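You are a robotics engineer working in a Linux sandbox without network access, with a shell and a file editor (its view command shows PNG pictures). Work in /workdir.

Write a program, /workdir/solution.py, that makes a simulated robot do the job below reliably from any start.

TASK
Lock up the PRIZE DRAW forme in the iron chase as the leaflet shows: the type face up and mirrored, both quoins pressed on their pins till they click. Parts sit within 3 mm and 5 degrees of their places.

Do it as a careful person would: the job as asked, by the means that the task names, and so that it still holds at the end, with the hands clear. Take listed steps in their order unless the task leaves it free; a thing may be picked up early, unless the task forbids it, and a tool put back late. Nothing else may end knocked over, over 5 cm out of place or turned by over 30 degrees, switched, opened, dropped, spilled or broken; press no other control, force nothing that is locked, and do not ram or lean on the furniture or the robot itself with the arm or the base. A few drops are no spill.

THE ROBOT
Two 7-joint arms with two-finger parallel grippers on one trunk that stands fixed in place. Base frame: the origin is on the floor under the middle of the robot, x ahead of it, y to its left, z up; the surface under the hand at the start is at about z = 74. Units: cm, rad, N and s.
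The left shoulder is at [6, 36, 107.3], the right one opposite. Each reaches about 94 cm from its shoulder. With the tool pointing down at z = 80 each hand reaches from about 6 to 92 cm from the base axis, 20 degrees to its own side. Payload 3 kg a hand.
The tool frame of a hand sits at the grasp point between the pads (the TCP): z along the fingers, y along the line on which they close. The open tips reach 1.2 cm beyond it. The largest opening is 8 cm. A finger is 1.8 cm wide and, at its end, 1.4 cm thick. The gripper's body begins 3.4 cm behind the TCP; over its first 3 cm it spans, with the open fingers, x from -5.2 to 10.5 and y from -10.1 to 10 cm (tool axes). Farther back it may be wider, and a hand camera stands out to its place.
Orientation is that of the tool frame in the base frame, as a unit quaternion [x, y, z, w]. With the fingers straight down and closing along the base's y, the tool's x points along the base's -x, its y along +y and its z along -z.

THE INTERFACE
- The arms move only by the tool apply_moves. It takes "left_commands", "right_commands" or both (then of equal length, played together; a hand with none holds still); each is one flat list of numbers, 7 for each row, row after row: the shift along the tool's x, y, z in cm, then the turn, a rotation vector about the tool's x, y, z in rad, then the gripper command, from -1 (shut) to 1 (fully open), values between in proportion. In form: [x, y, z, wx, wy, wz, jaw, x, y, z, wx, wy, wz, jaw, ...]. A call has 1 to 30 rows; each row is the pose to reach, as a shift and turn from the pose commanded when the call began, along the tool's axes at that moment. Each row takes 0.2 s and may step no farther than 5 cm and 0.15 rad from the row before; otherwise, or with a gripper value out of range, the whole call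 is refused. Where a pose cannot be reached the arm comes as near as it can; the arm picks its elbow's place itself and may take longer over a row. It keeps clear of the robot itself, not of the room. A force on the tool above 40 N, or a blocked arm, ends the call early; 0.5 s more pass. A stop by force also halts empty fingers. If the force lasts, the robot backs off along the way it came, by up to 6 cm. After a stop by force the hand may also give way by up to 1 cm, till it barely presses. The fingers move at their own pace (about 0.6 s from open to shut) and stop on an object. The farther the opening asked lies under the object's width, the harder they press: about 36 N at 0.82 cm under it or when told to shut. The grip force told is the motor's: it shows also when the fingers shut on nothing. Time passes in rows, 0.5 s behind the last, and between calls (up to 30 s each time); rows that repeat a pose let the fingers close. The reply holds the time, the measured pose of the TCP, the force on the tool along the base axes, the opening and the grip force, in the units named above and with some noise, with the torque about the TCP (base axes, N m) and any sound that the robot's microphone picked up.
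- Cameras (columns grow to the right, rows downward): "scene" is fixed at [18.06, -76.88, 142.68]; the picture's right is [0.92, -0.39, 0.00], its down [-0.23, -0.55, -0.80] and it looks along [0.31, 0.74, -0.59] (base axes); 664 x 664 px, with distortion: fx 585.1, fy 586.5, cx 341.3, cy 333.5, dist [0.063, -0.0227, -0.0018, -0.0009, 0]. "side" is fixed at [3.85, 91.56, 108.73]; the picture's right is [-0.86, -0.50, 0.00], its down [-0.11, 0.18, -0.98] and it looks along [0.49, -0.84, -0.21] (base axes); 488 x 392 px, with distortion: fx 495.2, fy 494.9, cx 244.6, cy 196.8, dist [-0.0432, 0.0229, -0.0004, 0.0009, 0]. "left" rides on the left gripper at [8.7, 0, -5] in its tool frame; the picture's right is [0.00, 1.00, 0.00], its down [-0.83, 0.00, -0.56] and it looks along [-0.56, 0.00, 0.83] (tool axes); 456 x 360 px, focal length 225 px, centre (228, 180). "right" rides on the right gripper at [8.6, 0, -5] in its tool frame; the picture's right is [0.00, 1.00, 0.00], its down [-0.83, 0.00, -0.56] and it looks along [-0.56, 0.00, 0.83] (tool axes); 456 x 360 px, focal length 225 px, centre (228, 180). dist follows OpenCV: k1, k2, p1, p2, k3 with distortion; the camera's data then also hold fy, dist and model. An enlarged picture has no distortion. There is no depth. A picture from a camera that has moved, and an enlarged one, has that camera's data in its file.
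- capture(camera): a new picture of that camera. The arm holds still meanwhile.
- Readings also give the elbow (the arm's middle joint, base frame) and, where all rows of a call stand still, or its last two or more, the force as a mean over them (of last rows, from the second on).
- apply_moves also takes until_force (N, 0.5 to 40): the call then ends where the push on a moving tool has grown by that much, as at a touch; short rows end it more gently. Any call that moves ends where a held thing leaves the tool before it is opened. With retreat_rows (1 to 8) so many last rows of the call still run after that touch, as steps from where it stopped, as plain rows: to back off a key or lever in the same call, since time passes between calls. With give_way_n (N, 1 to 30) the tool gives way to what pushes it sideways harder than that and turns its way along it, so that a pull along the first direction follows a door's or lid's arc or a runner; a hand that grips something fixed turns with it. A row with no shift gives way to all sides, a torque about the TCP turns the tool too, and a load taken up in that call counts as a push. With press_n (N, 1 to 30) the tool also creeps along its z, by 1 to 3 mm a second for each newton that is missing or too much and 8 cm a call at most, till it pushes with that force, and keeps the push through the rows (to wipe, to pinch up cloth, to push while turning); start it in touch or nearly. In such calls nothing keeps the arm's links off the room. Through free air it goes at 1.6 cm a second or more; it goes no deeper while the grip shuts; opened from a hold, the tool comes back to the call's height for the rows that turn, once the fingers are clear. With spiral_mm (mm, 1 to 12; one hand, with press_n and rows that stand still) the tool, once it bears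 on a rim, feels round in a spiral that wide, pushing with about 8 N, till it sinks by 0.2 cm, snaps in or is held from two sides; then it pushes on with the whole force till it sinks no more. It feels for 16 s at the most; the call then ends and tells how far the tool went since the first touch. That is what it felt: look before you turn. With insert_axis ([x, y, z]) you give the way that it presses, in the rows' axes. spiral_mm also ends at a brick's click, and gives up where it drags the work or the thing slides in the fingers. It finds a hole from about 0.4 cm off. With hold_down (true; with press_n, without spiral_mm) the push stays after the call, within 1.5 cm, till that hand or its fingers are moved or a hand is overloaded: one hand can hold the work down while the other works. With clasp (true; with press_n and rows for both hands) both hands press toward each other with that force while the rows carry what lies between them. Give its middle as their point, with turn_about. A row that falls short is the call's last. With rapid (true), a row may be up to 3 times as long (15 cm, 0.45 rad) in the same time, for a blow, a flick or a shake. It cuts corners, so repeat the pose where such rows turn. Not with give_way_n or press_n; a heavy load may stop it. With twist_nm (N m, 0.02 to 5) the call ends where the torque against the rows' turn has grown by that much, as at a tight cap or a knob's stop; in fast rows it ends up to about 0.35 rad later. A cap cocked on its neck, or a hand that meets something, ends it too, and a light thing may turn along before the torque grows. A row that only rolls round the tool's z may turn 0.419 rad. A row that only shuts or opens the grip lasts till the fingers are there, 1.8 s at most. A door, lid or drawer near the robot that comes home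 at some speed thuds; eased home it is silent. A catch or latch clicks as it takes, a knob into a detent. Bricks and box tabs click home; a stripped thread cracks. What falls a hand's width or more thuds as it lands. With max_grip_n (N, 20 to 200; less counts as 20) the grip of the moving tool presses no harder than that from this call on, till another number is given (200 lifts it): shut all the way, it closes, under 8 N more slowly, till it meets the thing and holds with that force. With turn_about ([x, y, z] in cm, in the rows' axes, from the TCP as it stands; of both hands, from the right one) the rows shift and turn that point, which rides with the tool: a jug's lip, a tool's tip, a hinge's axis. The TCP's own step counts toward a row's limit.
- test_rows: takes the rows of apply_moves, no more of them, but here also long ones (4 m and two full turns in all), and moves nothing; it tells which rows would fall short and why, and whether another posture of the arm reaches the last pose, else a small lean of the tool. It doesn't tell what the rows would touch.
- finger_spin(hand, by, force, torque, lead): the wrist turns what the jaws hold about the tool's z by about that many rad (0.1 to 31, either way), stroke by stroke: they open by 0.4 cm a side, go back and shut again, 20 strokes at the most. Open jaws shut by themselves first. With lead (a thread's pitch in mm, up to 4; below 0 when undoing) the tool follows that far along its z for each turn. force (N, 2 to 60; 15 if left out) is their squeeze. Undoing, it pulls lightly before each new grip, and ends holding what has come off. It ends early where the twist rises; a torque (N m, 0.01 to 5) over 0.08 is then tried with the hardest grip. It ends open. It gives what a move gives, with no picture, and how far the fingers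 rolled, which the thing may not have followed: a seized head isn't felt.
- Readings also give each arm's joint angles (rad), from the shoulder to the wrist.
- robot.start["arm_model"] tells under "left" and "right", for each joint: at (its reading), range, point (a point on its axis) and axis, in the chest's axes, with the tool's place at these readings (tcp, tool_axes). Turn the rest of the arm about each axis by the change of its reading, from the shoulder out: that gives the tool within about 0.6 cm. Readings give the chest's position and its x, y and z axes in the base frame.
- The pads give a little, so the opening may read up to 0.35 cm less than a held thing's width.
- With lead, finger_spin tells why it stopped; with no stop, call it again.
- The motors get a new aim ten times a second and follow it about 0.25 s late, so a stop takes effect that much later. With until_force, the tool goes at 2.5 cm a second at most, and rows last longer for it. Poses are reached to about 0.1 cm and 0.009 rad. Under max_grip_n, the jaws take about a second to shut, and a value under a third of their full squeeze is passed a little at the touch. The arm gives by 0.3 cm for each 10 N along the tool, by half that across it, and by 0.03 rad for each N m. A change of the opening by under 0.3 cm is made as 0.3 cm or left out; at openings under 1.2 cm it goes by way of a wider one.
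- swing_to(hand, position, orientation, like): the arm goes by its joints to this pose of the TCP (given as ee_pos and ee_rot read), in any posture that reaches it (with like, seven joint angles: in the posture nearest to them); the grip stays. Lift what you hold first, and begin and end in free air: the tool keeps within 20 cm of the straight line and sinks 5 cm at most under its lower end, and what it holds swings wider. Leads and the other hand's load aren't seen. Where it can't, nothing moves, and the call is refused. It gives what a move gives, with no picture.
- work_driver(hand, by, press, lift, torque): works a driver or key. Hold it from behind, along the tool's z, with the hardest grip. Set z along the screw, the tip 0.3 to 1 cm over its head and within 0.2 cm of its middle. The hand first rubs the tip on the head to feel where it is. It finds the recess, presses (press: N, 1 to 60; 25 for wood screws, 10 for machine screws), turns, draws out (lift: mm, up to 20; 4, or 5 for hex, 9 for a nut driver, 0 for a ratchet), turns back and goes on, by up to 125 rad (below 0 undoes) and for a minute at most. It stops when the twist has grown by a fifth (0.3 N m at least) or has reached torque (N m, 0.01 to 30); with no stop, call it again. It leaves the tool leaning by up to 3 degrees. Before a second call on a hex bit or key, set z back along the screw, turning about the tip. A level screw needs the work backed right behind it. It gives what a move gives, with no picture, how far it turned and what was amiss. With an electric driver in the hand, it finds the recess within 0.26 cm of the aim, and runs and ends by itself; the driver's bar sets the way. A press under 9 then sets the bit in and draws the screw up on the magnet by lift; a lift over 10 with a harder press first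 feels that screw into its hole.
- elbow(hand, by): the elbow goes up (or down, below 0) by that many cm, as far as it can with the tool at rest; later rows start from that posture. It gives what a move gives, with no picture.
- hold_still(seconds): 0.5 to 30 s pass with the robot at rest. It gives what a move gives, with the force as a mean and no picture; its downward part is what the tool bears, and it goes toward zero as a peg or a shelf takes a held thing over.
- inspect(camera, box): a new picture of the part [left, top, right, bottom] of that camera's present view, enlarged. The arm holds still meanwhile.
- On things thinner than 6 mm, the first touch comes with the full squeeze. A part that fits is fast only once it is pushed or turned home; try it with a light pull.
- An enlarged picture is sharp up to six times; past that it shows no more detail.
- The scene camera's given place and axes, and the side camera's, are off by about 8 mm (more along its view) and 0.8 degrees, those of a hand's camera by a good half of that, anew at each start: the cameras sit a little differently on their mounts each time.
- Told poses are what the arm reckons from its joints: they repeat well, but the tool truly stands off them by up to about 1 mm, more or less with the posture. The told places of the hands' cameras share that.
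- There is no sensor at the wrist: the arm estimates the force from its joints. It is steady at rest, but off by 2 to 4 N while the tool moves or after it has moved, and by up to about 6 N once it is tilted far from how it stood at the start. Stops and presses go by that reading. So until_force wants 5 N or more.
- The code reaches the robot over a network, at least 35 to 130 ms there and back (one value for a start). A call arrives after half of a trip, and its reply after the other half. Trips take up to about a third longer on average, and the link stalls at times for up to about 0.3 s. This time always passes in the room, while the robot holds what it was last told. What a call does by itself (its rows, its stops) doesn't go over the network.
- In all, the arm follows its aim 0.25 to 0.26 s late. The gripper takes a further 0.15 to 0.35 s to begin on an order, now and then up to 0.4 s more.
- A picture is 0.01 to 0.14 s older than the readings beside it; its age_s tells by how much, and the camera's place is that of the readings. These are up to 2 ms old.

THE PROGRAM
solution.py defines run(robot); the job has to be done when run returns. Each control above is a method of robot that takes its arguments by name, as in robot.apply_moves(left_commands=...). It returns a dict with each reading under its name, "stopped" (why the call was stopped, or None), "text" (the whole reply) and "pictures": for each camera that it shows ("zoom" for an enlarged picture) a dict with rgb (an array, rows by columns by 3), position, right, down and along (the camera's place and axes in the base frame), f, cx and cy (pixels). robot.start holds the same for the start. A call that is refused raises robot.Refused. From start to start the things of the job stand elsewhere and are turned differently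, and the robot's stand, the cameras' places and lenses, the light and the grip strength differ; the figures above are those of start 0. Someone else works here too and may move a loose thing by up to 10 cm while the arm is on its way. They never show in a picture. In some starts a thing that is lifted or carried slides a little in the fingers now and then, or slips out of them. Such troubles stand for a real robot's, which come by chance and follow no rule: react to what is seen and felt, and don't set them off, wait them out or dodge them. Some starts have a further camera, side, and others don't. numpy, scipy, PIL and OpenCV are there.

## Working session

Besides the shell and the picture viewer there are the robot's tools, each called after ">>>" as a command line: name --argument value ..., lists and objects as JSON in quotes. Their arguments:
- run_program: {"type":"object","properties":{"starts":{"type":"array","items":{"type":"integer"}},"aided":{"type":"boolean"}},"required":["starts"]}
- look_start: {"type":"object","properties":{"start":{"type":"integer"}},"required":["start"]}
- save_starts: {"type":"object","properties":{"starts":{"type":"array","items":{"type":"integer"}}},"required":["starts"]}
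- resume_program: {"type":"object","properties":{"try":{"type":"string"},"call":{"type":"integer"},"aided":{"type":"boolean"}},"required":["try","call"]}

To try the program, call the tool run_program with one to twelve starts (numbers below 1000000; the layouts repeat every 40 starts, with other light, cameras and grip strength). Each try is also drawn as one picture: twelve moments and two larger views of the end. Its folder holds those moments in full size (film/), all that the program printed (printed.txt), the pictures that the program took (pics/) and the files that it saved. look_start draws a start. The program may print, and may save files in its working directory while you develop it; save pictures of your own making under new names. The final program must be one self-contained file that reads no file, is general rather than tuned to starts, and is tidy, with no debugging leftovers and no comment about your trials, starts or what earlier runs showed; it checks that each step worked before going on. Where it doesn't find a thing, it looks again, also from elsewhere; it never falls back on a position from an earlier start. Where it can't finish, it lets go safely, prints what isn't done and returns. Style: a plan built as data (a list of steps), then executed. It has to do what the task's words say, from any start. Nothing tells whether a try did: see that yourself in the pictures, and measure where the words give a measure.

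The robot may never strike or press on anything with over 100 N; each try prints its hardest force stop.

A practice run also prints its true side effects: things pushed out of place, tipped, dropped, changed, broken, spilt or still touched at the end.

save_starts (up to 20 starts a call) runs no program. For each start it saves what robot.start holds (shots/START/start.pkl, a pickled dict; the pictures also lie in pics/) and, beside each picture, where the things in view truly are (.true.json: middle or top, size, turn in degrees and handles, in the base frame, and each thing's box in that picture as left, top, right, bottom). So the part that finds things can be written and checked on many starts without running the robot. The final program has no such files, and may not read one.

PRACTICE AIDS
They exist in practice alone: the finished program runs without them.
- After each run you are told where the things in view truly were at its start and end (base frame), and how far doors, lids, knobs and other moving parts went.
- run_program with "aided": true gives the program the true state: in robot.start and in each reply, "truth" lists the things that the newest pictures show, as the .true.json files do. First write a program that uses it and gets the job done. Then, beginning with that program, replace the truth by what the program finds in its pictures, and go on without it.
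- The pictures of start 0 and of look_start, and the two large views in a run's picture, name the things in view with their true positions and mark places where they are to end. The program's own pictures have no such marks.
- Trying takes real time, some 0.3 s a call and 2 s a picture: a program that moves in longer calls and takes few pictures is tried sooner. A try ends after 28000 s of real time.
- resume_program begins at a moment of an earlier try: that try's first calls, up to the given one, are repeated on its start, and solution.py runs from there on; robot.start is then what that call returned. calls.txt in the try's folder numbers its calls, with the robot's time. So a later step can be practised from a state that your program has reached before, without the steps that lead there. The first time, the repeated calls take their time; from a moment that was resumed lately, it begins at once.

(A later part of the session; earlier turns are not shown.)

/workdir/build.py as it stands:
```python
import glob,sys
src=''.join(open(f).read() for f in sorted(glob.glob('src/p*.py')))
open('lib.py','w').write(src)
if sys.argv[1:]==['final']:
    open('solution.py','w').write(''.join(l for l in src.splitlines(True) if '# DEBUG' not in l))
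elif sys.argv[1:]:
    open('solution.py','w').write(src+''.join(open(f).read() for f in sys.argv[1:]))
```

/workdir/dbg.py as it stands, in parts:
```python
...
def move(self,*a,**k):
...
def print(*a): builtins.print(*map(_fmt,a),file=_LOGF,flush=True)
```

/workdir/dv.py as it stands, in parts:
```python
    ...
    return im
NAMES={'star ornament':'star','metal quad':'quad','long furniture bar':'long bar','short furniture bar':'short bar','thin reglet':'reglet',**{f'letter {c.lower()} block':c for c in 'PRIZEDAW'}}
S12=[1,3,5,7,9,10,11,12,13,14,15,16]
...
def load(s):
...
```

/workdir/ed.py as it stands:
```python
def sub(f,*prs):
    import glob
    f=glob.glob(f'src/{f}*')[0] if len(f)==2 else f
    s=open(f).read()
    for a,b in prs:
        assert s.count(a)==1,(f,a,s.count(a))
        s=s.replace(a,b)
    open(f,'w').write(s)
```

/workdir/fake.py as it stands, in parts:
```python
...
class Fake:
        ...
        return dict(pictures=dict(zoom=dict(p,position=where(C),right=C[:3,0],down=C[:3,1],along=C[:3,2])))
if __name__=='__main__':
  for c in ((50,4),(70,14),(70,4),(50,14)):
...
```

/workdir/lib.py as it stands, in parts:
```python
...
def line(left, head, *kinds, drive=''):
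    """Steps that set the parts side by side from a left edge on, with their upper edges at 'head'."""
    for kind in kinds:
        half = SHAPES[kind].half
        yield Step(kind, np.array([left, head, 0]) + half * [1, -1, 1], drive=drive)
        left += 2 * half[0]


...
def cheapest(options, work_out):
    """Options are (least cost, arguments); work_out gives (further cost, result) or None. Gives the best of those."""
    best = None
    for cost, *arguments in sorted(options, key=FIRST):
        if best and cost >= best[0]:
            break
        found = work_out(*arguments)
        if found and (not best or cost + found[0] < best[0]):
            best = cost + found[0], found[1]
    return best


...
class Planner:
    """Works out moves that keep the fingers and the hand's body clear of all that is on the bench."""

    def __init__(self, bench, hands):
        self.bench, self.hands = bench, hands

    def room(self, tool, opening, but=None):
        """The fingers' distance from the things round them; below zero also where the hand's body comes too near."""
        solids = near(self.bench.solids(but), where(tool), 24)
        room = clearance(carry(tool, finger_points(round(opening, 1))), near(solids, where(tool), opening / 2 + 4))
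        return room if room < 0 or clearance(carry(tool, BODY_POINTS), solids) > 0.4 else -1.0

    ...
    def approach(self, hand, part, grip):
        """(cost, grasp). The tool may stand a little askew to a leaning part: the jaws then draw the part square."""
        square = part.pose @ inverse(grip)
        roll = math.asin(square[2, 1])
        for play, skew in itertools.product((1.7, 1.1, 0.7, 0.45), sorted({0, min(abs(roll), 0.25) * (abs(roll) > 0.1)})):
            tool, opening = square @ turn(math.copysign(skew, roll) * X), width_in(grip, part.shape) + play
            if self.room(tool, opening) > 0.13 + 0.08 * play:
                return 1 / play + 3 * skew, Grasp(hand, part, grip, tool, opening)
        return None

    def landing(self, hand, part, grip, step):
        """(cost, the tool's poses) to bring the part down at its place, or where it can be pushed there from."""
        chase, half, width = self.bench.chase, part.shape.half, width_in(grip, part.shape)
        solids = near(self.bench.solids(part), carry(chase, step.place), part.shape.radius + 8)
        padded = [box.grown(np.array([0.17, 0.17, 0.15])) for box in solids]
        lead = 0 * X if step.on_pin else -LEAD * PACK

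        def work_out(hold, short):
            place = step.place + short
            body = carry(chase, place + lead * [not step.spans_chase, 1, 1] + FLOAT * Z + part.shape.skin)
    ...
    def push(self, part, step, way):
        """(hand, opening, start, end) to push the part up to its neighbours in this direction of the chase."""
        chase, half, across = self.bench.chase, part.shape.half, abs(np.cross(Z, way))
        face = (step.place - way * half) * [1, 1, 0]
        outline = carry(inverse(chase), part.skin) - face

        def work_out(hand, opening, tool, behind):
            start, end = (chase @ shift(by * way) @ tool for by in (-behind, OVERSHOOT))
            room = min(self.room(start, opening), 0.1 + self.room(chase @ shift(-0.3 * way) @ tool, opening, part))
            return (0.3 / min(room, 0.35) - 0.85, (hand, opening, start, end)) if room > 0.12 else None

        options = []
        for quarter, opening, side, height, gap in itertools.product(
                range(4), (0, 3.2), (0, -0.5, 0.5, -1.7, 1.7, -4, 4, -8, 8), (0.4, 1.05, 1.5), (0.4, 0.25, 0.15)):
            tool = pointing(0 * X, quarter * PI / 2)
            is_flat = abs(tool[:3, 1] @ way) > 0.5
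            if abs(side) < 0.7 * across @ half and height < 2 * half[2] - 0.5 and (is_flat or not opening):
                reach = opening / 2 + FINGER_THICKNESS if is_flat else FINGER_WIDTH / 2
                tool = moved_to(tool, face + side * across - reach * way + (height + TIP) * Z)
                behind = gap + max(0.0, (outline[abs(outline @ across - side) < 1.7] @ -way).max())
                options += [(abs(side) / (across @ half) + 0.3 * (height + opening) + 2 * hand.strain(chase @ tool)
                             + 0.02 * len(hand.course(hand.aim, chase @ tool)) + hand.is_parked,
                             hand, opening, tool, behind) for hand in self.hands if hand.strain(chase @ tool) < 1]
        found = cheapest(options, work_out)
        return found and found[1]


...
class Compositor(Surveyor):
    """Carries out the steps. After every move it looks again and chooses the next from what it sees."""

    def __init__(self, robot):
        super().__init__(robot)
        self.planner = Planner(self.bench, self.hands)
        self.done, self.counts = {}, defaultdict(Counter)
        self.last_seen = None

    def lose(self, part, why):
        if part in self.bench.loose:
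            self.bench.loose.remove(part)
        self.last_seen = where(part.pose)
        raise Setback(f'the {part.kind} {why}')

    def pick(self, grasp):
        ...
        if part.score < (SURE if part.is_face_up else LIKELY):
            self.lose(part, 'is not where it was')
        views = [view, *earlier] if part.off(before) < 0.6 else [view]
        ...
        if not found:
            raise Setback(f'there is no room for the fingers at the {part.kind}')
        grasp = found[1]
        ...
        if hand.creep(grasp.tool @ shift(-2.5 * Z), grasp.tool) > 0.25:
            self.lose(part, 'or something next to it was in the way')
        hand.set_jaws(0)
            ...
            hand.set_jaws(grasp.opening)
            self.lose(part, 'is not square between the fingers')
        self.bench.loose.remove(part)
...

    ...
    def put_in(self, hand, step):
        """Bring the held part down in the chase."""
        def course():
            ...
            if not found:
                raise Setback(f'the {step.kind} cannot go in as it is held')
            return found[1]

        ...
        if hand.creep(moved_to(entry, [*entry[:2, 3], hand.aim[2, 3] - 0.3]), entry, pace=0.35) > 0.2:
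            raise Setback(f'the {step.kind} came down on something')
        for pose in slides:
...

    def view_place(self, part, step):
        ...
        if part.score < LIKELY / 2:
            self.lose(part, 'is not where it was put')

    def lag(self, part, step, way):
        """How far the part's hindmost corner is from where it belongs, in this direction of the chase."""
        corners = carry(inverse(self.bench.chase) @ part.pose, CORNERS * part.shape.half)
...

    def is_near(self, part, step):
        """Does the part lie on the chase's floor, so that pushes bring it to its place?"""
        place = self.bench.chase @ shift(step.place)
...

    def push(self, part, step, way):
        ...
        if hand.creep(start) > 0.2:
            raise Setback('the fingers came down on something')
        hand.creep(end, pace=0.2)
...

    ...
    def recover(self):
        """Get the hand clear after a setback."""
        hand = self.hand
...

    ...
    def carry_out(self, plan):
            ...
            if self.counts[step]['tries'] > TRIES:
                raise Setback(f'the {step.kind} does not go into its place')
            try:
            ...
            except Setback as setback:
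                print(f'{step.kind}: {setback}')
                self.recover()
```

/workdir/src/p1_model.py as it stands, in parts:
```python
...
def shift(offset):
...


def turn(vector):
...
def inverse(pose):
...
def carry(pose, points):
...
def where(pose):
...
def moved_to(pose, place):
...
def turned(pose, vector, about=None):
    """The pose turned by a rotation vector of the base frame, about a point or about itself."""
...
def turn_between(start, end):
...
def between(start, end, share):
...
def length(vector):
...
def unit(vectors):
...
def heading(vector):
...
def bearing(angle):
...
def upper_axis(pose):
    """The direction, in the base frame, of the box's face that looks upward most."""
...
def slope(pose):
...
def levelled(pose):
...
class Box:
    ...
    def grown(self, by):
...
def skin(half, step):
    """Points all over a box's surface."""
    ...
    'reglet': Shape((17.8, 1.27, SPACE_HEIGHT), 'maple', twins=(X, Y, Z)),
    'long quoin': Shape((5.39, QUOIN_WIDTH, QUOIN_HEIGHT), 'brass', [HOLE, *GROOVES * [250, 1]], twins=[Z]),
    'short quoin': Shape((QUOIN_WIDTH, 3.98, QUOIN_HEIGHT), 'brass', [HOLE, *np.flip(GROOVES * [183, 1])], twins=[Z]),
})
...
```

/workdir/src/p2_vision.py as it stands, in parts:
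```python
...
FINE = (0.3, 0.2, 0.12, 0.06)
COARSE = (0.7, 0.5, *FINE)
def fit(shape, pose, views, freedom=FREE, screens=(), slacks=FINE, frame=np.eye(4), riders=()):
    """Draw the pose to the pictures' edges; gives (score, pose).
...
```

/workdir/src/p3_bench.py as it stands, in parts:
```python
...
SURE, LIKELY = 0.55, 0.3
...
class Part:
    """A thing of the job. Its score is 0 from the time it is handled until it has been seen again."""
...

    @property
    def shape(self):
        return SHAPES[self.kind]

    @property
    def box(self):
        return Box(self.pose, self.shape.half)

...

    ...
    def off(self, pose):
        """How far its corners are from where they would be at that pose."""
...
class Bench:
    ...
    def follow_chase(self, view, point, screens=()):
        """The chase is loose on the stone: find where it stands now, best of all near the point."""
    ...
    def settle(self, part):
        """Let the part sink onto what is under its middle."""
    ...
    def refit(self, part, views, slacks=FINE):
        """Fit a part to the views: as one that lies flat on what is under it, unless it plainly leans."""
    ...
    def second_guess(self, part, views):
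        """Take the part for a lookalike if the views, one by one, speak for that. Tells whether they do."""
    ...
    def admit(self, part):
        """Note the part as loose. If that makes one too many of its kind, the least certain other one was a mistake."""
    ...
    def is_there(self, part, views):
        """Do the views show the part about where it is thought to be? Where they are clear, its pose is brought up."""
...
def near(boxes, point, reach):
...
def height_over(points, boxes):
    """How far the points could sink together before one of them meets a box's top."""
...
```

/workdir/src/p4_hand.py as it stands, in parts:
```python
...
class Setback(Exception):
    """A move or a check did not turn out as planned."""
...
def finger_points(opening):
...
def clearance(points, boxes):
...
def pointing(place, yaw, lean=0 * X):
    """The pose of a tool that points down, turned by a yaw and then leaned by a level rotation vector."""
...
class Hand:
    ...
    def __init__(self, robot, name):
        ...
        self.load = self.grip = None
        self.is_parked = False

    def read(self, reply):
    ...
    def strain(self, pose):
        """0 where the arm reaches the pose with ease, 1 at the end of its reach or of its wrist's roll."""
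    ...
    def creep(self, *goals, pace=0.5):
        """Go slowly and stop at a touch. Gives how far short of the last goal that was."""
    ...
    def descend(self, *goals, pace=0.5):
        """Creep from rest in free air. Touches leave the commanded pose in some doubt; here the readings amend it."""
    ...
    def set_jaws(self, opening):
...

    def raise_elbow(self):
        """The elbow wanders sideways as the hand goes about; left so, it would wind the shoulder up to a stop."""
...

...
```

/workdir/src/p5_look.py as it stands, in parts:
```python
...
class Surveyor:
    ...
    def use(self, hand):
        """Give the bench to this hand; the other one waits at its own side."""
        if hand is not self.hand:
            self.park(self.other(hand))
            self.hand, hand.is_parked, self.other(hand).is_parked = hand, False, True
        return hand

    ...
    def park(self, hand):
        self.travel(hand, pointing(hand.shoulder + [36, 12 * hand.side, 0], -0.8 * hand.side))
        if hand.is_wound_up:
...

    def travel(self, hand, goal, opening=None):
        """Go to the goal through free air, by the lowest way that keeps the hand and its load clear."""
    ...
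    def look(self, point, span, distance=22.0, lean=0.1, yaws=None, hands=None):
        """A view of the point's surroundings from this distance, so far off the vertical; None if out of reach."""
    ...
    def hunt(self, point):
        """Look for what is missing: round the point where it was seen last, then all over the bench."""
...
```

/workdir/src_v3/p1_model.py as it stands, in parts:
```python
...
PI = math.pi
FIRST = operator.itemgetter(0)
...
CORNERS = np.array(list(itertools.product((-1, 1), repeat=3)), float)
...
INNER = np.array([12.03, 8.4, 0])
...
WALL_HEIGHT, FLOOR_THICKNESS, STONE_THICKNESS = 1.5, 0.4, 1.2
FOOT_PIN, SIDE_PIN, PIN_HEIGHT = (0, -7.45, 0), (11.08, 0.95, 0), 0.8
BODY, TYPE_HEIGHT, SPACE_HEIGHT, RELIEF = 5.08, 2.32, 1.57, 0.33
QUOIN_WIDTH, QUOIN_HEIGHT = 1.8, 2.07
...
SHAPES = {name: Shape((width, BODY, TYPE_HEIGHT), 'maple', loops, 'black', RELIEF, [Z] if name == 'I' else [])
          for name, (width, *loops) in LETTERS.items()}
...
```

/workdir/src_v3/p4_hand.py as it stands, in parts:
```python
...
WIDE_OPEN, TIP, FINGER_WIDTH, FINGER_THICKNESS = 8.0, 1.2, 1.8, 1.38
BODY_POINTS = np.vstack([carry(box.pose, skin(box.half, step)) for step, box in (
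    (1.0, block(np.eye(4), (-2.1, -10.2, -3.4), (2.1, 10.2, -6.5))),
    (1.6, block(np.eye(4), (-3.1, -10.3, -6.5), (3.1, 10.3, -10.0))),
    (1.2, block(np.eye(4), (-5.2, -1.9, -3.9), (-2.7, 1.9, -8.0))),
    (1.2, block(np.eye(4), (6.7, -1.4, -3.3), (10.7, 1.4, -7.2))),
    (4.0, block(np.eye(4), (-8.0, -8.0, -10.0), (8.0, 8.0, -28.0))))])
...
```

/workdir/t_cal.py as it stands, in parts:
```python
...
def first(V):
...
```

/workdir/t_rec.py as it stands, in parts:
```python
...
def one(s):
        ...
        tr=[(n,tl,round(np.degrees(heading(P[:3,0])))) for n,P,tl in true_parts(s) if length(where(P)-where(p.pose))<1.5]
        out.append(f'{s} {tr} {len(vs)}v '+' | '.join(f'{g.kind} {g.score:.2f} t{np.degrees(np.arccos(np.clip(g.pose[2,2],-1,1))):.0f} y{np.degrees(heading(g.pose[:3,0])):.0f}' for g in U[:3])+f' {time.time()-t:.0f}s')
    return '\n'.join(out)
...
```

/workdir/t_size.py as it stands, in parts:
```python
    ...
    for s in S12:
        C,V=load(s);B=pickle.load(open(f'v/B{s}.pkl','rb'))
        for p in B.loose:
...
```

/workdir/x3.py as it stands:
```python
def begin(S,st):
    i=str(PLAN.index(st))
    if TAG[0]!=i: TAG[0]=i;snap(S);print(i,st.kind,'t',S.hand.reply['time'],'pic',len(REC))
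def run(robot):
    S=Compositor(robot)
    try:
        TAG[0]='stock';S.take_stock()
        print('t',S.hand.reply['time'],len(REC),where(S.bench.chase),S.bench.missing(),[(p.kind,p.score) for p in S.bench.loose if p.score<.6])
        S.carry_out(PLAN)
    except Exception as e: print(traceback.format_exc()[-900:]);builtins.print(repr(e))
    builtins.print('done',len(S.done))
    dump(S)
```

```bash
cd /workdir && cat > src/p6_plan.py <<'E'


# ---------------------------------------------------------------- the plan

@dataclass(eq=False)
class Step:
    """A part and the place of its middle in the chase. A quoin has a thrust: the way in which it locks the forme."""
    kind: str
    place: np.ndarray
    thrust: np.ndarray = None

    @property
    def on_pin(self):
        return self.thrust is not None

    @property
    def spans_chase(self):
        return SHAPES[self.kind].half[0] > INNER[0] - 1


def line(left, head, *kinds):
    """Steps that set the parts side by side from a left edge on, with their upper edges at 'head'."""
    for kind in kinds:
        half = SHAPES[kind].half
        yield Step(kind, np.array([left, head, 0]) + half * [1, -1, 1])
        left += 2 * half[0]


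def quoin(kind, pin, thrust):
    return Step(kind, pin + QUOIN_HEIGHT / 2 * Z, thrust)


TYPE_LEFT = -INNER[0] + 2 * SHAPES['short bar'].half[0]
TYPE_HEAD = INNER[1] - 2 * SHAPES['long bar'].half[1]
MEASURE, LEADING, _ = 2 * SHAPES['reglet'].half

# Left and right are as seen from the foot of the chase, so the lines read from right to left.
PLAN = [
    *line(-INNER[0], INNER[1], 'long bar'),
    *line(-INNER[0], TYPE_HEAD, 'short bar'),
    *line(TYPE_LEFT, TYPE_HEAD, 'star', *reversed('PRIZE')),
    *line(TYPE_LEFT, TYPE_HEAD - BODY, 'reglet'),
    *line(TYPE_LEFT, TYPE_HEAD - BODY - LEADING, 'quad', *reversed('DRAW')),
    *line(TYPE_LEFT + MEASURE, TYPE_HEAD, 'short bar'),
    *line(-INNER[0], TYPE_HEAD - 2 * BODY - LEADING, 'long bar'),
    quoin('long quoin', FOOT_PIN, thrust=Y),
    quoin('short quoin', SIDE_PIN, thrust=-X),
]


# ---------------------------------------------------------------- choosing how to take, set down and push

HOVER, LIFT = 6.0, 4.2  # how far the empty hand stops short of a part, and how high a part is carried
RELEASE = 0.4  # how much wider than a part the jaws open to let go
LEAD = 0.35  # a part comes down this far from its neighbours and is then slid up to them
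FLOAT = 0.18  # the least height at which a part is let go
OVERSHOOT = 0.16
PACK = Y - X  # all is packed toward the head and the left


def cheapest(options, work_out):
    """Options are (least cost, arguments); work_out gives (further cost, result) or None. Gives the best of those."""
    best = None
    for cost, *arguments in sorted(options, key=FIRST):
        if best and cost >= best[0]:
            break
        found = work_out(*arguments)
        if found and (not best or cost + found[0] < best[0]):
            best = cost + found[0], found[1]
    return best


def lean_of(tool):
    return math.acos(np.clip(-tool[2, 2], -1, 1))


def width_in(grip, shape):
    return 2 * shape.half[np.argmax(abs(grip[1, :3]))]


def sole_height(pose, shape):
    return carry(pose, CORNERS * shape.half)[:, 2].min()


def grips(shape, up):
    """(cost, the part's pose in the tool's frame) for the ways to take a shape from the side 'up'."""
    for closing in np.vstack([np.eye(3), -np.eye(3)]):
        if closing @ up or abs(closing) @ shape.half > 3:
            continue
        frame, along = np.eye(4), np.cross(up, closing)
        frame[:3, :3] = np.c_[along, closing, -up]
        reach, top = abs(along) @ shape.half, abs(up) @ shape.half
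        offsets = {reach - 0.45, max(0.0, reach - 0.95), *(np.arange(5) * reach / 5 * (reach > 3))}
        offsets |= {-offset for offset in offsets}
        pitches = (0, -0.2, 0.2, -0.38, 0.38, -0.6, -0.75)
        for offset, depth, pitch in itertools.product(offsets, (1.2, 0.95, 0.7), pitches):
            tool = shift(offset * along + (top - depth) * up) @ frame @ turn(pitch * Y) @ shift(-TIP * Z)
            rest = reach - abs(offset)
            yield abs(offset) / reach + 0.5 * (rest < 0.9) + 2 * (rest > 7.5) + 6 * (1.3 - depth) ** 2, inverse(tool)


def wedging(step, drop):
    """A quoin's poses into its narrow slot: tilted, its lowest edge drives the forme tight; upright, it sinks."""
    place, axis = shift(step.place), np.cross(Z, step.thrust)
    edge = step.place * [1, 1, 0] + QUOIN_WIDTH / 2 * step.thrust
    return [shift(ahead * step.thrust + height * Z) @ turned(place, tilt * axis, edge) for ahead, height, tilt in
            ((-0.3, 1.3, 0.22), (0.22, 1.3, 0.22), (0.22, 1.15, 0), (0, 1.0, 0), (0, drop, 0))]


@dataclass(eq=False)
class Grasp:
    hand: Hand
    part: Part
    grip: np.ndarray
    tool: np.ndarray
    opening: float


class Planner:
    """Works out moves that keep the fingers and the hand's body clear of all that is on the bench."""

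    def __init__(self, bench, hands):
        self.bench, self.hands = bench, hands

    def room(self, tool, opening, but=None):
        """The fingers' distance from the things round them; below zero also where the hand's body comes too near."""
        solids = near(self.bench.solids(but), where(tool), 24)
        room = clearance(carry(tool, finger_points(round(opening, 1))), near(solids, where(tool), opening / 2 + 4))
        return room if room < 0 or clearance(carry(tool, BODY_POINTS), solids) > 0.4 else -1.0

    def approach(self, hand, part, grip):
        """(cost, grasp). The tool may stand a little askew to a leaning part: the jaws then draw the part square."""
        square = part.pose @ inverse(grip)
        roll = math.asin(square[2, 1])
        skews = sorted({0, min(abs(roll), 0.25) * (abs(roll) > 0.1)})
        for play, skew in itertools.product((1.7, 1.1, 0.7, 0.45), skews):
            tool, opening = square @ turn(math.copysign(skew, roll) * X), width_in(grip, part.shape) + play
            if self.room(tool, opening) > 0.13 + 0.08 * play:
                return 1 / play - 1 / 1.7 + 3 * skew, Grasp(hand, part, grip, tool, opening)
        return None

    def grasp(self, parts, purpose):
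        """The best grasp of one of the parts for which purpose(hand, part, grip) gives a cost and a way, or None."""
        def work_out(hand, part, grip):
            served = purpose(hand, part, grip)
            taken = served and self.approach(hand, part, grip)
            return taken and (0.8 * (served[0] + taken[0]), taken[1])

        options = [(cost + 2 * lean_of(tool) + 2 * hand.strain(tool), hand, part, grip)
                   for part in parts for cost, grip in grips(part.shape, np.rint(upper_axis(part.pose) @ part.pose[:3, :3]))
                   for tool in [part.pose @ inverse(grip)] if lean_of(tool) < 1.1
                   for hand in self.hands if hand.strain(tool) < 1]
        found = cheapest(options, work_out)
        return found and found[1]

    def landing(self, step, hand, part, grip):
        """(cost, the tool's poses) to bring the part down at its place, or where it can be pushed there from."""
        chase, half, width = self.bench.chase, part.shape.half, width_in(grip, part.shape)
        options = []
        for hold in (twin @ inverse(grip) for twin in part.shape.twins):
            tool = chase @ shift(step.place) @ hold
            if lean_of(tool) < 0.7 and hand.strain(tool) < 1 and not (step.on_pin and width > QUOIN_WIDTH):
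                cost, gaps = 4 * lean_of(tool) + 2 * hand.strain(tool), (0,) if step.on_pin else (0, 0.55, 1.0, 1.6, 1.8)
                options += [(cost + 0.5 * (x + y + (x > 0) + (y > 0)), hold, x * X - y * Y)
                            for x in gaps[:1 if step.spans_chase else None] for y in gaps]
        if not options:
            return None
        solids = near(self.bench.solids(part), carry(chase, step.place), part.shape.radius + 8)
        padded = [box.grown(np.array([0.17, 0.17, 0.15])) for box in solids]
        lead = 0 * X if step.on_pin else -LEAD * PACK

        @functools.cache
        def fits_at(*short):
            """Is there room for the part, and behind it for a finger?"""
            body = step.place + short + lead * [not step.spans_chase, 1, 1] + FLOAT * Z + part.shape.skin
            behind = body + (FINGER_WIDTH + 0.05 - LEAD) * np.sign(short) + PIN_HEIGHT * Z
            return (clearance(carry(chase, body), solids) > (-0.05 if step.spans_chase else 0.12)
                    and clearance(carry(chase, behind), solids) > -0.05)

        def work_out(hold, short):
            if not (step.on_pin or fits_at(*short)):
                return None
            place = step.place + short
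            drop = max(FLOAT, *[-height_over(carry(chase @ shift(at) @ hold, finger_points(round(opening, 1))), padded)
                                for at, opening in ((place + lead, width), (place, width + RELEASE))])
            entry, end = (shift(at + drop * Z) for at in (place + lead, place - lead / LEAD * OVERSHOOT * (short == 0)))
            if drop > (PIN_HEIGHT - 0.25 if step.on_pin else 1.05) or self.room(chase @ end @ hold, width, part) < 0:
                return None
            poses = wedging(step, drop) if step.on_pin else [entry, end]
            if step.spans_chase:  # its left end dips in first and finds the wall
                low = min(drop, 0.45)
                rest, tilt = (drop - low) / (half[0] + hold[0, 3]), (WALL_HEIGHT + 0.45 - low) / (2 * half[0])
                if rest > tilt:
                    return None
                poses = [shift((low - drop) * Z) @ turned(pose, -angle * Y, where(pose) - half[0] * X)
                         for pose, angle in ((entry, tilt), (end, tilt), (end, rest))]
            return 4 * drop ** 2, [chase @ pose @ hold for pose in poses]

        return cheapest(options, work_out)

    def spots(self, part, attitude):
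        """Free and level places on the stone where the part could lie that way up; the roomy and near ones first."""
        stone, slab, solids, found = self.bench.stone, self.bench.slab(), self.bench.solids(part), []
        corners = CORNERS * (part.shape.half + 0.6)
        for x, y in itertools.product(range(-33, 34, 3), range(-12, 13, 3)):
            place = carry(stone, [x, y, 0])
            around = near(solids, place, part.shape.radius + 5)
            floor = -height_over(place[None], around)
            things = [box for box in around if box.top(where(box.pose)) > place[2] + floor + 0.2]
            for yaw in np.arange(8 * (floor < FLOOR_THICKNESS + 0.2)) * PI / 4:
                pose = stone @ shift([x, y, floor - sole_height(attitude, part.shape)]) @ turn(yaw * Z) @ attitude
                room = clearance(carry(pose, part.shape.skin), things)
                if room > 1.2 and np.isfinite(slab.top(carry(pose, corners))).all():
                    found.append((6 / min(room, 4.5) + 0.03 * (length(place - where(part.pose)) + abs(x)), pose))
        return [pose for _, pose in sorted(found, key=FIRST)]

    def stages(self, part, step):
        """The spots from which a hand could take the part into the chase."""
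        def work_out(hand, grip):
            landed = self.landing(step, hand, part, grip)
            return landed and (landed[0], (hand, inverse(grip), width_in(grip, part.shape) + 1.7))

        onward = [found[1] for hand in self.hands
                  if (found := cheapest([(cost, hand, grip) for cost, grip in grips(part.shape, Z)], work_out))]
        good = (pose for pose in self.spots(part, np.eye(4))
                if any(hand.strain(pose @ hold) < 0.7 and self.room(pose @ hold, opening, part) > 0.3
                       for hand, hold, opening in onward))
        return list(itertools.islice(good, 120))

    def laying(self, spots, hand, part, grip):
        """(cost, the tool's pose) to let the part go over one of the spots. It may tip over the last bit by itself."""
        def work_out(twin, short):
            rest = moved_to(spots[0], 0 * X)
            held = turned(rest @ twin, short * unit(np.cross((rest @ twin @ inverse(grip))[:3, 2], -Z)))
            floor = sole_height(rest, part.shape)
            tool = shift((floor - sole_height(held, part.shape) + FLOAT) * Z) @ held @ inverse(grip)
            if carry(tool, BODY_POINTS)[:, 2].min() > floor + 0.45 and carry(tool, fingers)[:, 2].min() > floor + 0.25:
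                for pose in spots @ inverse(rest) @ tool:
                    if hand.strain(pose) < 0.8 and self.room(pose, opening, part) > 0.2:
                        return 0, pose
            return None

        opening = width_in(grip, part.shape) + 3 * RELEASE
        fingers = finger_points(round(opening, 1))
        leans = [(lean_of(spot @ twin @ inverse(grip)), twin) for spot in spots[:1] for twin in part.shape.twins]
        return cheapest([(2 * lean + 5 * short, twin, short) for lean, twin in leans
                         for short in (0, 0.2, 0.35, 0.45, 0.55) if 0 <= lean - short < 0.9], work_out)

    def handover(self, step, giver, part, grip):
        """(cost, (the giver's pose, the taker's grip)) to pass a bar to the other hand, which takes its other sides.

        The bar lies from left to right before the chest; one hand leans forward by 45 degrees and the other back.
        """
        taker = self.hands[giver is self.hands[0]]
        middle = (giver.shoulder + taker.shoulder) / 2 * [1, 1, 0] + [40, 5 * giver.side, self.bench.stone[2, 3] + 16]
        tools = [pointing(middle, -giver.side * PI / 2, lean * Y) for lean in (-PI / 4, PI / 4)]

        def work_out(tool, hold):
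            landed = self.landing(step, taker, part, hold)
            return landed[0] if landed else 8, (tool, hold)

        options = []
        for cost, hold in itertools.chain(grips(part.shape, Z), grips(part.shape, -Z)) if slope(grip) < 0.1 else ():
            facing = grip @ inverse(hold)
            if facing[0, 0] < -0.99 and facing[0, 3] < -9:
                options += [(cost + 2 * strain, tool, hold) for tool in tools if lean_of(tool @ facing) < 1
                            and (strain := max(giver.strain(tool), taker.strain(tool @ facing))) < 1]
        return cheapest(options, work_out)

    def effort(self, hand, tool):
        return 2 * hand.strain(tool) + 0.02 * len(hand.course(hand.aim, tool)) + hand.is_parked

    def push(self, part, step, way):
        """(hand, opening, start, end) to push the part up to its neighbours in this direction of the chase."""
        chase, half, across = self.bench.chase, part.shape.half, abs(np.cross(Z, way))
        face = (step.place - way * half) * [1, 1, 0]
        outline = carry(inverse(chase), part.skin) - face

        def work_out(hand, opening, tool, behind):
            start, end = (chase @ shift(by * way) @ tool for by in (-behind, OVERSHOOT))
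            room = min(self.room(start, opening), 0.1 + self.room(chase @ shift(-0.3 * way) @ tool, opening, part))
            return (0.3 / min(room, 0.35) - 0.85, (hand, opening, start, end)) if room > 0.12 else None

        options = []
        for quarter, opening, side, height, gap in itertools.product(
                range(4), (0, 3.2), (0, -0.5, 0.5, -1.7, 1.7, -4, 4, -8, 8), (0.4, 1.05, 1.5), (0.4, 0.25, 0.15)):
            tool = pointing(0 * X, quarter * PI / 2)
            is_flat = abs(tool[:3, 1] @ way) > 0.5
            if abs(side) < 0.7 * across @ half and height < 2 * half[2] - 0.5 and (is_flat or not opening):
                reach = opening / 2 + FINGER_THICKNESS if is_flat else FINGER_WIDTH / 2
                tool = moved_to(tool, face + side * across - reach * way + (height + TIP) * Z)
                behind = gap + (outline[abs(outline @ across - side) < 1.7] @ -way).max(initial=0)
                options += [(abs(side) / (across @ half) + 0.3 * (height + opening) + self.effort(hand, chase @ tool),
                             hand, opening, tool, behind) for hand in self.hands if hand.strain(chase @ tool) < 1]
        found = cheapest(options, work_out)
        return found and found[1]

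    def touch(self, part, stroke=0 * X):
        """(hand, pose) that puts the shut fingers on top of the part, with room to go on by the stroke."""
        def work_out(hand, tool):
            room = min(self.room(shift(share * stroke) @ tool, 0, part) for share in (0, 0.5, 1))
            return (0, (hand, tool)) if room > 0.1 else None

        options = []
        for back, quarter, pitch in itertools.product((0, 0.5, 1.0), range(4), (0, -0.35)):
            point = where(part.pose) - back * unit(stroke)
            tool = pointing(point, heading(part.pose[:3, np.argmax(part.shape.half)]) + quarter * PI / 2) @ turn(pitch * Y)
            tool = shift(-height_over(carry(tool, finger_points(0)), [part.box, self.bench.table()]) * Z) @ tool
            options += [(2 * back - 5 * pitch + self.effort(hand, tool), hand, tool) for hand in self.hands
                        if max(hand.strain(tool), hand.strain(shift(stroke) @ tool)) < 1]
        found = cheapest(options, work_out)
        return found and found[1]

    def way_out(self, part):
        """The stroke over the bench that gives a hemmed-in part the most room."""
        floor = sole_height(part.pose, part.shape)
        waist = part.skin[part.skin[:, 2] > floor + 0.3]
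        things = [box for box in self.bench.solids(part) if box.top(where(box.pose)) > floor + 0.3]

        def gain(stroke):
            rooms = [min(3.0, clearance(waist + share * stroke, things)) for share in (0.3, 0.6, 1)]
            return sum(rooms) - 0.2 * length(where(part.pose) + stroke - where(self.bench.chase))

        strokes = [3 * bearing(angle) for angle in np.arange(16) * PI / 8]
        table = self.bench.table().grown([-1.5, -1.5, 0])
        return max((stroke for stroke in strokes if np.isfinite(table.top(where(part.pose) + stroke))), key=gain)
E
cat > src/p7_work.py <<'E'


# ---------------------------------------------------------------- doing the job

TRIES = 40  # moves and looks that one step may take
TOLERANCE = 0.28


class Compositor(Surveyor):
    """Carries out the steps. After every move it looks again and chooses the next from what it sees."""

    def __init__(self, robot):
        super().__init__(robot)
        self.planner = Planner(self.bench, self.hands)
        self.done, self.counts = {}, defaultdict(Counter)
        self.last_seen = None

    def lose(self, part, why):
        if part in self.bench.loose:
            self.bench.loose.remove(part)
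        self.last_seen = where(part.pose)
        raise Setback(f'the {part.kind} {why}')

    def confirm(self, hand, part):
        """From just over the part, make sure of what it is and how it lies."""
        before, earlier = part.pose, part.views
        view = hand.view(where(part.pose), part.shape.radius + 2)
        self.bench.refit(part, [view])
        print('   hover', round(part.score, 2), where(part.pose) - where(before), round(slope(part.pose), 3))  # DEBUG
        if part.score < (LIKELY if part.off(before) < 0.6 else SURE):
            self.lose(part, 'is not where it was')
        views = [view, *earlier] if part.off(before) < 0.6 + (slope(part.pose) > 0.01) else [view]
        if slope(part.pose) > 0.01:
            self.bench.refit(part, views)
        part.views = views[-5:]
        if self.bench.second_guess(part, views):
            self.bench.admit(part)
            raise Setback(f'a closer look shows how the {part.kind} truly lies')

    def pick(self, grasp):
        hand, part = self.use(grasp.hand), grasp.part
        print('   grasp', hand.name, where(inverse(grasp.grip)), 'lean', round(lean_of(grasp.tool), 2), 'open', round(grasp.opening, 2))  # DEBUG
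        self.travel(hand, grasp.tool @ shift(-HOVER * Z), grasp.opening)
        self.confirm(hand, part)
        found = self.planner.approach(hand, part, grasp.grip)
        if not found:
            raise Setback(f'there is no room for the fingers at the {part.kind}')
        grasp = found[1]
        if abs(grasp.opening - hand.jaws) > 0.1:
            hand.set_jaws(grasp.opening)
        if hand.descend(grasp.tool @ shift(-2.5 * Z), grasp.tool) > 0.25:
            self.lose(part, 'or something next to it was in the way')
        if not hand.shuts_on(width_in(grasp.grip, part.shape)):
            self.lose(part, 'is not square between the fingers')
        self.bench.loose.remove(part)
        hand.load, hand.grip = part, grasp.grip
        hand.move(shift(LIFT * Z) @ hand.aim, pace=1.5)

    def check_load(self, hand):
        """See how the part sits in the fingers now. Gives the view."""
        part, view, fits = hand.load, hand.view(), []
        if hand.opening < width_in(hand.grip, part.shape) - 0.6:
            raise Setback(f'the {part.kind} has slipped out')
        for x, z, pitch in itertools.product((0, -0.6, 0.6), (0, 0.5), (0, -0.2, 0.2)):
            guess = view.tool @ shift([x, 0, z]) @ turn(pitch * Y) @ hand.grip
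            fits.append(fit(part.shape, guess, [view], (0.3, 0.03, 0.2, 0.003, 0.1, 0.003), frame=view.tool))
            if fits[0][0] > SURE:
                break
        score, pose = max(fits, key=lambda each: each[0] + 0.15 * (each is fits[0]))
        print('   in hand', round(fits[0][0], 2), round(score, 2), where(inverse(view.tool) @ pose) - where(hand.grip), turn_between(hand.grip, inverse(view.tool) @ pose)[1:2])  # DEBUG
        if score > LIKELY / 2:
            hand.grip = inverse(view.tool) @ pose
        part.pose = view.tool @ hand.grip
        return view

    def let_go(self, hand, play=RELEASE):
        part, hand.load = hand.load, None
        part.pose, part.score = levelled(hand.pose @ hand.grip), 0
        self.bench.settle(part)
        self.bench.loose.append(part)
        hand.move(between(hand.aim, hand.pose, 1.2))
        hand.set_jaws(width_in(hand.grip, part.shape) + play)
        hand.move(shift(LIFT * Z) @ hand.aim, pace=1.5)

    def put_in(self, hand, step):
        """Bring the held part down in the chase."""
        def course():
            found = self.planner.landing(step, hand, part, hand.grip)
            if not found:
                raise Setback(f'the {step.kind} cannot go in as it is held')
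            return found[1]

        def sole(tool):
            return sole_height(inverse(self.bench.chase) @ tool @ hand.grip, part.shape)

        part = hand.load
        self.travel(hand, shift((LIFT - FLOOR_THICKNESS - sole(course()[0])) * Z) @ course()[0])
        view = self.check_load(hand)
        self.bench.follow_chase(view, where(part.pose) - 3 * Z, [part.box.grown(0.1)])
        entry, *slides = course()
        print('   landing', where(inverse(self.bench.chase) @ slides[-1] @ hand.grip) - step.place)  # DEBUG
        if hand.descend(moved_to(entry, [*entry[:2, 3], hand.aim[2, 3] - 0.3]), entry, pace=0.35) > 0.2:
            raise Setback(f'the {step.kind} came down on something')
        for pose in slides:
            hand.creep(pose, pace=0.2)
        if step.on_pin:
            along = self.bench.chase[:3, :3] @ np.cross(Z, step.thrust)
            for by in (0.25, -0.25, 0.5, -0.5, None):
                if sole(hand.pose) < sole(slides[-1]) + 0.17:
                    break
                if by is None or sole(hand.pose) > PIN_HEIGHT + 0.3:
                    raise Setback(f'the {step.kind} does not find its pin')
                hand.creep(slides[-2], shift(by * along) @ slides[-2], shift(by * along) @ slides[-1], pace=0.2)
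        self.let_go(hand)

    def lay_down(self, hand, spots):
        """Lay the held part on one of the spots. Tells whether there was a way to."""
        found = self.planner.laying(spots, hand, hand.load, hand.grip)
        if found:
            held = found[1] @ hand.grip
            print('   lay', hand.name, where(held), slope(held), lean_of(found[1]))  # DEBUG
            self.travel(hand, shift(LIFT * Z) @ found[1])
            self.check_load(hand)
            hand.descend(shift(1.5 * Z) @ held @ inverse(hand.grip), held @ inverse(hand.grip), pace=0.35)
            self.let_go(hand, 3 * RELEASE)
        return bool(found)

    def hand_over(self, giver, step):
        """Pass the held bar to the other hand, so that it is held with its top to the palm."""
        def plan():
            found = self.planner.handover(step, giver, part, giver.grip)
            if not found:
                raise Setback(f'the {part.kind} cannot be passed on as it is held')
            return found[1]

        taker, part = self.other(giver), giver.load
        self.travel(giver, plan()[0])
        self.check_load(giver)
        grip = plan()[1]
        tool, width = part.pose @ inverse(grip), width_in(grip, part.shape)
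        print('   handover', giver.name, where(inverse(giver.grip)), where(inverse(grip)))  # DEBUG
        try:
            self.travel(taker, tool @ shift(5 * X - 8 * Z), width + 2.5)
            taker.move(tool @ shift(-4 * Z), pace=1.5)
            if taker.descend(tool) > 0.25 or not taker.shuts_on(width):
                raise Setback(f'the {taker.name} hand missed the {part.kind}')
            taker.load, taker.grip, giver.load = part, grip, None
        finally:
            free, self.hand = (giver, taker) if taker.load else (taker, giver)
            free.set_jaws(WIDE_OPEN / 2 + width)
            free.move(free.aim @ shift(-4 * Z), free.aim @ shift(5 * X - 8 * Z), pace=1.5)
            self.park(free)

    def deliver(self, hand, step):
        """Take the held part into the chase, or else one move nearer to that."""
        planner, part = self.planner, hand.load
        if part.kind == step.kind and self.counts[step]['carries'] < 3:
            self.counts[step]['carries'] += 1
            if planner.landing(step, hand, part, hand.grip):
                return self.put_in(hand, step)
            if part.shape.is_bar and planner.handover(step, hand, part, hand.grip):
                return self.hand_over(hand, step)
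            if self.lay_down(hand, planner.stages(part, step)):
                return None
        return self.put_by(hand)

    def put_by(self, hand):
        """Lay the held part on any free spot, if possible face up."""
        for attitude in (0 * X, *PI / 2 * np.array([X, -X, Y, -Y]), PI * X):
            if self.lay_down(hand, self.planner.spots(hand.load, turn(attitude))):
                return
        raise Setback(f'there is nowhere to lay the {hand.load.kind} down')

    def fetch(self, parts, step):
        """Take up one of the parts, with the grip that leads to the chase by the shortest way."""
        planner, part = self.planner, max(parts, key=lambda part: part.is_face_up)

        def purposes():
            yield parts, functools.partial(planner.landing, step)
            for each in parts:
                yield [each], functools.partial(planner.laying, planner.stages(each, step))
            if part.shape.is_bar:
                yield [each for each in parts if not each.is_face_up], functools.partial(planner.handover, step)
            elif not part.is_face_up:
                for axis in (X, -X, Y, -Y):
                    if (turn(PI / 2 * axis) @ inverse(part.pose))[2, 2] < 0.7:
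                        yield [part], functools.partial(planner.laying, planner.spots(part, turn(PI / 2 * axis)))

        grasp = next(filter(None, itertools.starmap(planner.grasp, purposes())), None)
        if grasp:
            self.counts[step]['carries'] = 0
            self.pick(grasp)
        else:
            self.drag(part, planner.way_out(part))

    def drag(self, part, stroke):
        """Move the part with the fingertips on its top, where they have no room beside it."""
        found = self.planner.touch(part, stroke)
        if not found:
            raise Setback(f'no hand gets at the {part.kind}')
        hand, tool = found
        print('   drag', hand.name, where(tool), stroke)  # DEBUG
        self.travel(self.use(hand), shift(3 * Z) @ tool, 0)
        hand.descend(shift(-0.5 * Z) @ tool, pace=0.3)
        part.pose, part.score = shift(stroke) @ part.pose, 0
        hand.move(hand.aim, pause=3, press_n=6)
        hand.move(shift(stroke) @ hand.aim, pace=0.3, press_n=6)
        hand.move(shift(3 * Z) @ hand.aim, pace=1.0)

    def push(self, part, step, way):
        stroke = self.lag(part, step, way) * self.bench.chase[:3, :3] @ way
        found = self.planner.push(part, step, way)
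        if not found:
            self.drag(part, stroke + OVERSHOOT * unit(stroke))
            return
        hand, opening, start, end = found
        print('   push', way, hand.name, opening, where(inverse(self.bench.chase) @ start), round(heading((inverse(self.bench.chase) @ end)[:3, 0]), 1))  # DEBUG
        self.travel(self.use(hand), shift(3.5 * Z) @ start, opening)
        part.score = 0
        if hand.descend(start) > 0.2:
            raise Setback('the fingers came down on something')
        hand.creep(end, pace=0.2)
        part.pose = shift(stroke) @ part.pose
        back = shift(-0.55 * unit(stroke)) @ end
        hand.move(back, pace=0.2, pause=1)
        hand.move(shift(LIFT * Z) @ back, pace=1.5)

    def press(self, part, step):
        """Press the quoin home with the shut fingers, and note the click."""
        found = self.planner.touch(part)
        if not found:
            raise Setback(f'no hand gets at the {part.kind}')
        hand, tool = found
        self.travel(self.use(hand), shift(3 * Z) @ tool, 0)
        part.score = 0
        hand.descend(shift(-1.0 * Z) @ tool, pace=0.3)
        heard = hand.reply['text']
        print('   touch', where(inverse(self.bench.chase) @ hand.pose), heard)  # DEBUG
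        hand.move(shift(-1.5 * Z) @ hand.aim, pace=0.1, until_force=28, pause=2)
        heard += hand.reply['text']
        print('   press', where(inverse(self.bench.chase) @ hand.pose), hand.reply['text'], list(hand.reply))  # DEBUG
        hand.move(shift(3 * Z) @ tool, pace=1.0)
        self.counts[step]['presses'] += 1
        self.counts[step]['clicks'] += 'click' in heard or self.counts[step]['presses'] > 1

    def check(self, part):
        """Look at a part that has just been handled."""
        bench, point = self.bench, where(part.pose)
        is_inside = (abs(carry(inverse(bench.chase), point)) < INNER)[:2].all()
        view = self.look((point + where(bench.chase)) / 2, 10) if is_inside else self.look(point, part.shape.radius + 3)
        if not view:
            self.lose(part, 'is out of sight')
        if is_inside:
            bench.follow_chase(view, point)
            for other in bench.forme:
                bench.is_there(other, [view])
        bench.refit(part, [view], FINE if is_inside else COARSE)
        print('   seen', round(part.score, 2), round(slope(part.pose), 2))  # DEBUG
        if part.score < (LIKELY / 2 if is_inside else LIKELY):
            self.lose(part, 'is not where it was put')

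    def lag(self, part, step, way):
        """How far the part's hindmost corner is from where it belongs, in this direction of the chase."""
        corners = carry(inverse(self.bench.chase) @ part.pose, CORNERS * part.shape.half)
        return (step.place - way * part.shape.half) @ way - (corners @ way).min()

    def is_near(self, part, step):
        """Does the part lie on the chase's floor, so that pushes bring it to its place?"""
        place = self.bench.chase @ shift(step.place)
        x, y, z = carry(inverse(place), where(part.pose))
        is_square = min(length(turn_between(place, part.pose @ twin)) for twin in part.shape.twins) < 0.25
        if step.on_pin:
            return is_square and math.hypot(x, y) < 0.4 and z < PIN_HEIGHT
        return is_square and -0.3 < x < 3 and -3 < y < 0.3 and z < 0.15 and slope(part.pose) < 0.03

    def seat(self, part, step):
        """Push or press a part that lies near its place; if it needs no more of that, the step is done."""
        count = self.counts[step]
        print('   lag', [round(self.lag(part, step, way), 2) for way in (Y, -X)])  # DEBUG
        if step.on_pin and not count['clicks']:
            return self.press(part, step)
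        for name, way in () if step.on_pin else (('head', Y), ('left', -X))[:2 - step.spans_chase]:
            if self.lag(part, step, way) > min(0.18 + 0.05 * count[name], TOLERANCE):
                count[name] += 1
                return self.push(part, step, way)
        self.bench.loose.remove(part)
        self.bench.forme.append(part)
        self.done[step] = part
        return None

    def advance(self, step):
        """Make the one move that the step needs next."""
        bench = self.bench
        parts = [part for part in bench.loose if part.kind == step.kind]
        if self.hand.load:
            self.deliver(self.hand, step)
        elif unseen := [part for part in bench.loose if not part.score]:
            self.check(unseen[0])
        elif self.last_seen is not None or not parts:
            point, self.last_seen = self.last_seen, None
            self.hunt(where(bench.chase) if point is None else point)
        elif inside := [part for part in parts if self.is_near(part, step)]:
            self.seat(inside[0], step)
        else:
            self.fetch(parts, step)

    def recover(self):
        """Get the hand clear after a setback."""
        hand = self.hand
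        if hand.load:
            hand.set_jaws(0)
            if hand.opening < 0.6:
                self.last_seen, hand.load = where(hand.pose @ hand.grip), None
        hand.move(shift(np.clip(self.bench.stone[2, 3] + 7.5 - hand.aim[2, 3], 0, 7) * Z) @ hand.aim, pace=1.5)
        if hand.is_wound_up:
            self.park(hand)

    def carry_out(self, plan):
        while step := next((step for step in plan if step not in self.done), None):
            begin(self, step)  # DEBUG
            self.counts[step]['tries'] += 1
            if self.counts[step]['tries'] > TRIES:
                raise Setback(f'the {step.kind} does not go into its place')
            try:
                self.advance(step)
            except (Setback, self.robot.Refused) as setback:
                print(f'{step.kind}: {setback}')
                with contextlib.suppress(Setback, self.robot.Refused):
                    self.recover()
E
python - <<'E'
from ed import sub
sub('p4',('''    def raise_elbow(self):''','''    def shuts_on(self, width):
        """Shut the jaws. Tells whether they met a thing of that width; if not, they open again."""
        before = self.jaws
        self.set_jaws(0)
        print('   width', self.opening - width)  # DEBUG
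        if -0.4 < self.opening - width < 0.25:
            return True
        self.set_jaws(before)
        return False

    def raise_elbow(self):'''),
("        self.is_parked = False\n","        self.rest = pointing(self.shoulder + [36, 12 * self.side, 0], -0.8 * self.side)\n"),
('''    @property
    def is_wound_up(self):''','''    @property
    def is_parked(self):
        return length(where(self.aim) - where(self.rest)) < 1

    @property
    def is_wound_up(self):'''))
sub('p5',('''        if hand is not self.hand:
            self.park(self.other(hand))
            self.hand, hand.is_parked, self.other(hand).is_parked = hand, False, True
        return hand''','''        if not self.other(hand).is_parked:
            self.park(self.other(hand))
        self.hand = hand
        return hand'''),
("self.travel(hand, pointing(hand.shoulder + [36, 12 * hand.side, 0], -0.8 * hand.side))","self.travel(hand, hand.rest)"))
E
cat > t_plan.py <<'E'
"dry planning on true layouts"
from dv import *
from fake import Fake
def one(s):
    B0=pickle.load(open(f'v/B{s}.pkl','rb'));S=Compositor(Fake(s));B=S.bench
    B.chase,B.stone,B.leaflet,B.loose=B0.chase,B0.stone,B0.leaflet,B0.loose;B.stone[2,3]=B.chase[2,3]-.4
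    P=S.planner;out=[]
    def pick(g): S.g=g;B.loose.remove(g.part);g.hand.load,g.hand.grip=g.part,g.grip;S.hand=g.hand;out.append(f'{g.hand.name[0]}{lean_of(g.tool):.1f}'.replace('0.0',''))
    def drag(p,st): r=P.touch(p,st);out.append(f'DRAG{st.round(1)}{bool(r)}');p.pose=shift(st)@p.pose
    def put_in(h,st):
        p=h.load;h.load=None;p.pose=B.chase@shift(st.place);B.forme.append(p);S.done[st]=p
    def hand_over(g,st):
        t=S.other(g);t.load,t.grip=g.load,P.handover(st,g,g.load,g.grip)[1][1];g.load=None;S.hand=t;out.append(f'PASS{where(inverse(g.grip)).round(1)}{where(inverse(t.grip)).round(1)}')
    def lay_down(h,spots):
        f=P.laying(spots,h,h.load,h.grip)
        if f: p=h.load;h.load=None;out.append(f'LAY{where(f[1])[:2].round()}{lean_of(f[1]):.1f}/{slope(f[1]@h.grip):.1f}');p.pose=levelled(f[1]@h.grip);B.settle(p);B.loose.append(p)
        return bool(f)
    S.pick,S.drag,S.put_in,S.hand_over,S.lay_down=pick,drag,put_in,hand_over,lay_down;S.hand=S.hands[0]
    for st in PLAN:
        t=time.time();out.append('|'+st.kind)
        for k in range(7):
            parts=[p for p in B.loose if p.kind==st.kind]
            if st in S.done: break
            if S.hand.load: S.deliver(S.hand,st)
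            elif parts: S.fetch(parts,st)
        else: out.append('FAIL');S.hand.load=None;B.forme.append(Part(st.kind,B.chase@shift(st.place)))
        if time.time()-t>8: out.append(f'{time.time()-t:.0f}s')
    return f'{s} '+' '.join(out)
if __name__=='__main__':
    from multiprocessing import Pool
    for r in Pool(2).imap(one,list(map(int,sys.argv[1:])) or S12): print(r,flush=True)
E
python build.py dbg.py x3.py && time python t_plan.py
```

```text
1 |long bar r 12s |short bar r |star l |E l |Z l0.4 |I r0.4 9s |R l |P l |reglet r 12s |quad l0.4 18s |W l0.3 |A l |R l |D l |short bar l 19s |long bar l 13s |long quoin l0.5 |short quoin l0.4 LAY[ 39. -16.]0.8/0.4 r
3 |long bar l 9s |short bar l 28s |star l |E l |Z l |I l |R l |P l |reglet r 14s |quad l0.3 32s |W l |A l |R l |D l |short bar r 13s |long bar DRAG[1.1 2.8 0. ]True DRAG[0. 3. 0.]True DRAG[-0. -3.  0.]True DRAG[0. 3. 0.]True DRAG[-0. -3.  0.]True DRAG[0. 3. 0.]True DRAG[-0. -3.  0.]True FAIL 195s |long quoin r0.2 LAY[44. 35.]0.4/0.0 l |short quoin r0.4
5 |long bar r 9s |short bar r |star l |E l |Z l0.4 |I l |R l |P l |reglet r 13s |quad l |W l |A r0.3 11s |R l0.4 |D l |short bar r0.3 24s |long bar l 13s |long quoin l |short quoin r
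7 |long bar r 8s |short bar r 10s |star l |E l |Z l |I l |R r |P l |reglet r 12s |quad DRAG[-3.  0.  0.]False l0.2 118s |W l |A l0.3 10s |R l |D l |short bar r 23s |long bar r 12s |long quoin l |short quoin r
9 |long bar r |short bar r 17s |star l |E l |Z l |I l |R r0.5 13s |P l |reglet r 13s |quad l0.2 46s |W l |A l0.4 |R l0.2 10s |D l |short bar r0.2 11s |long bar l0.1 |long quoin l |short quoin r
Still running in the background as job /tmp/bash_jobs.1000/53723b1c01ac (pid 3879).
```

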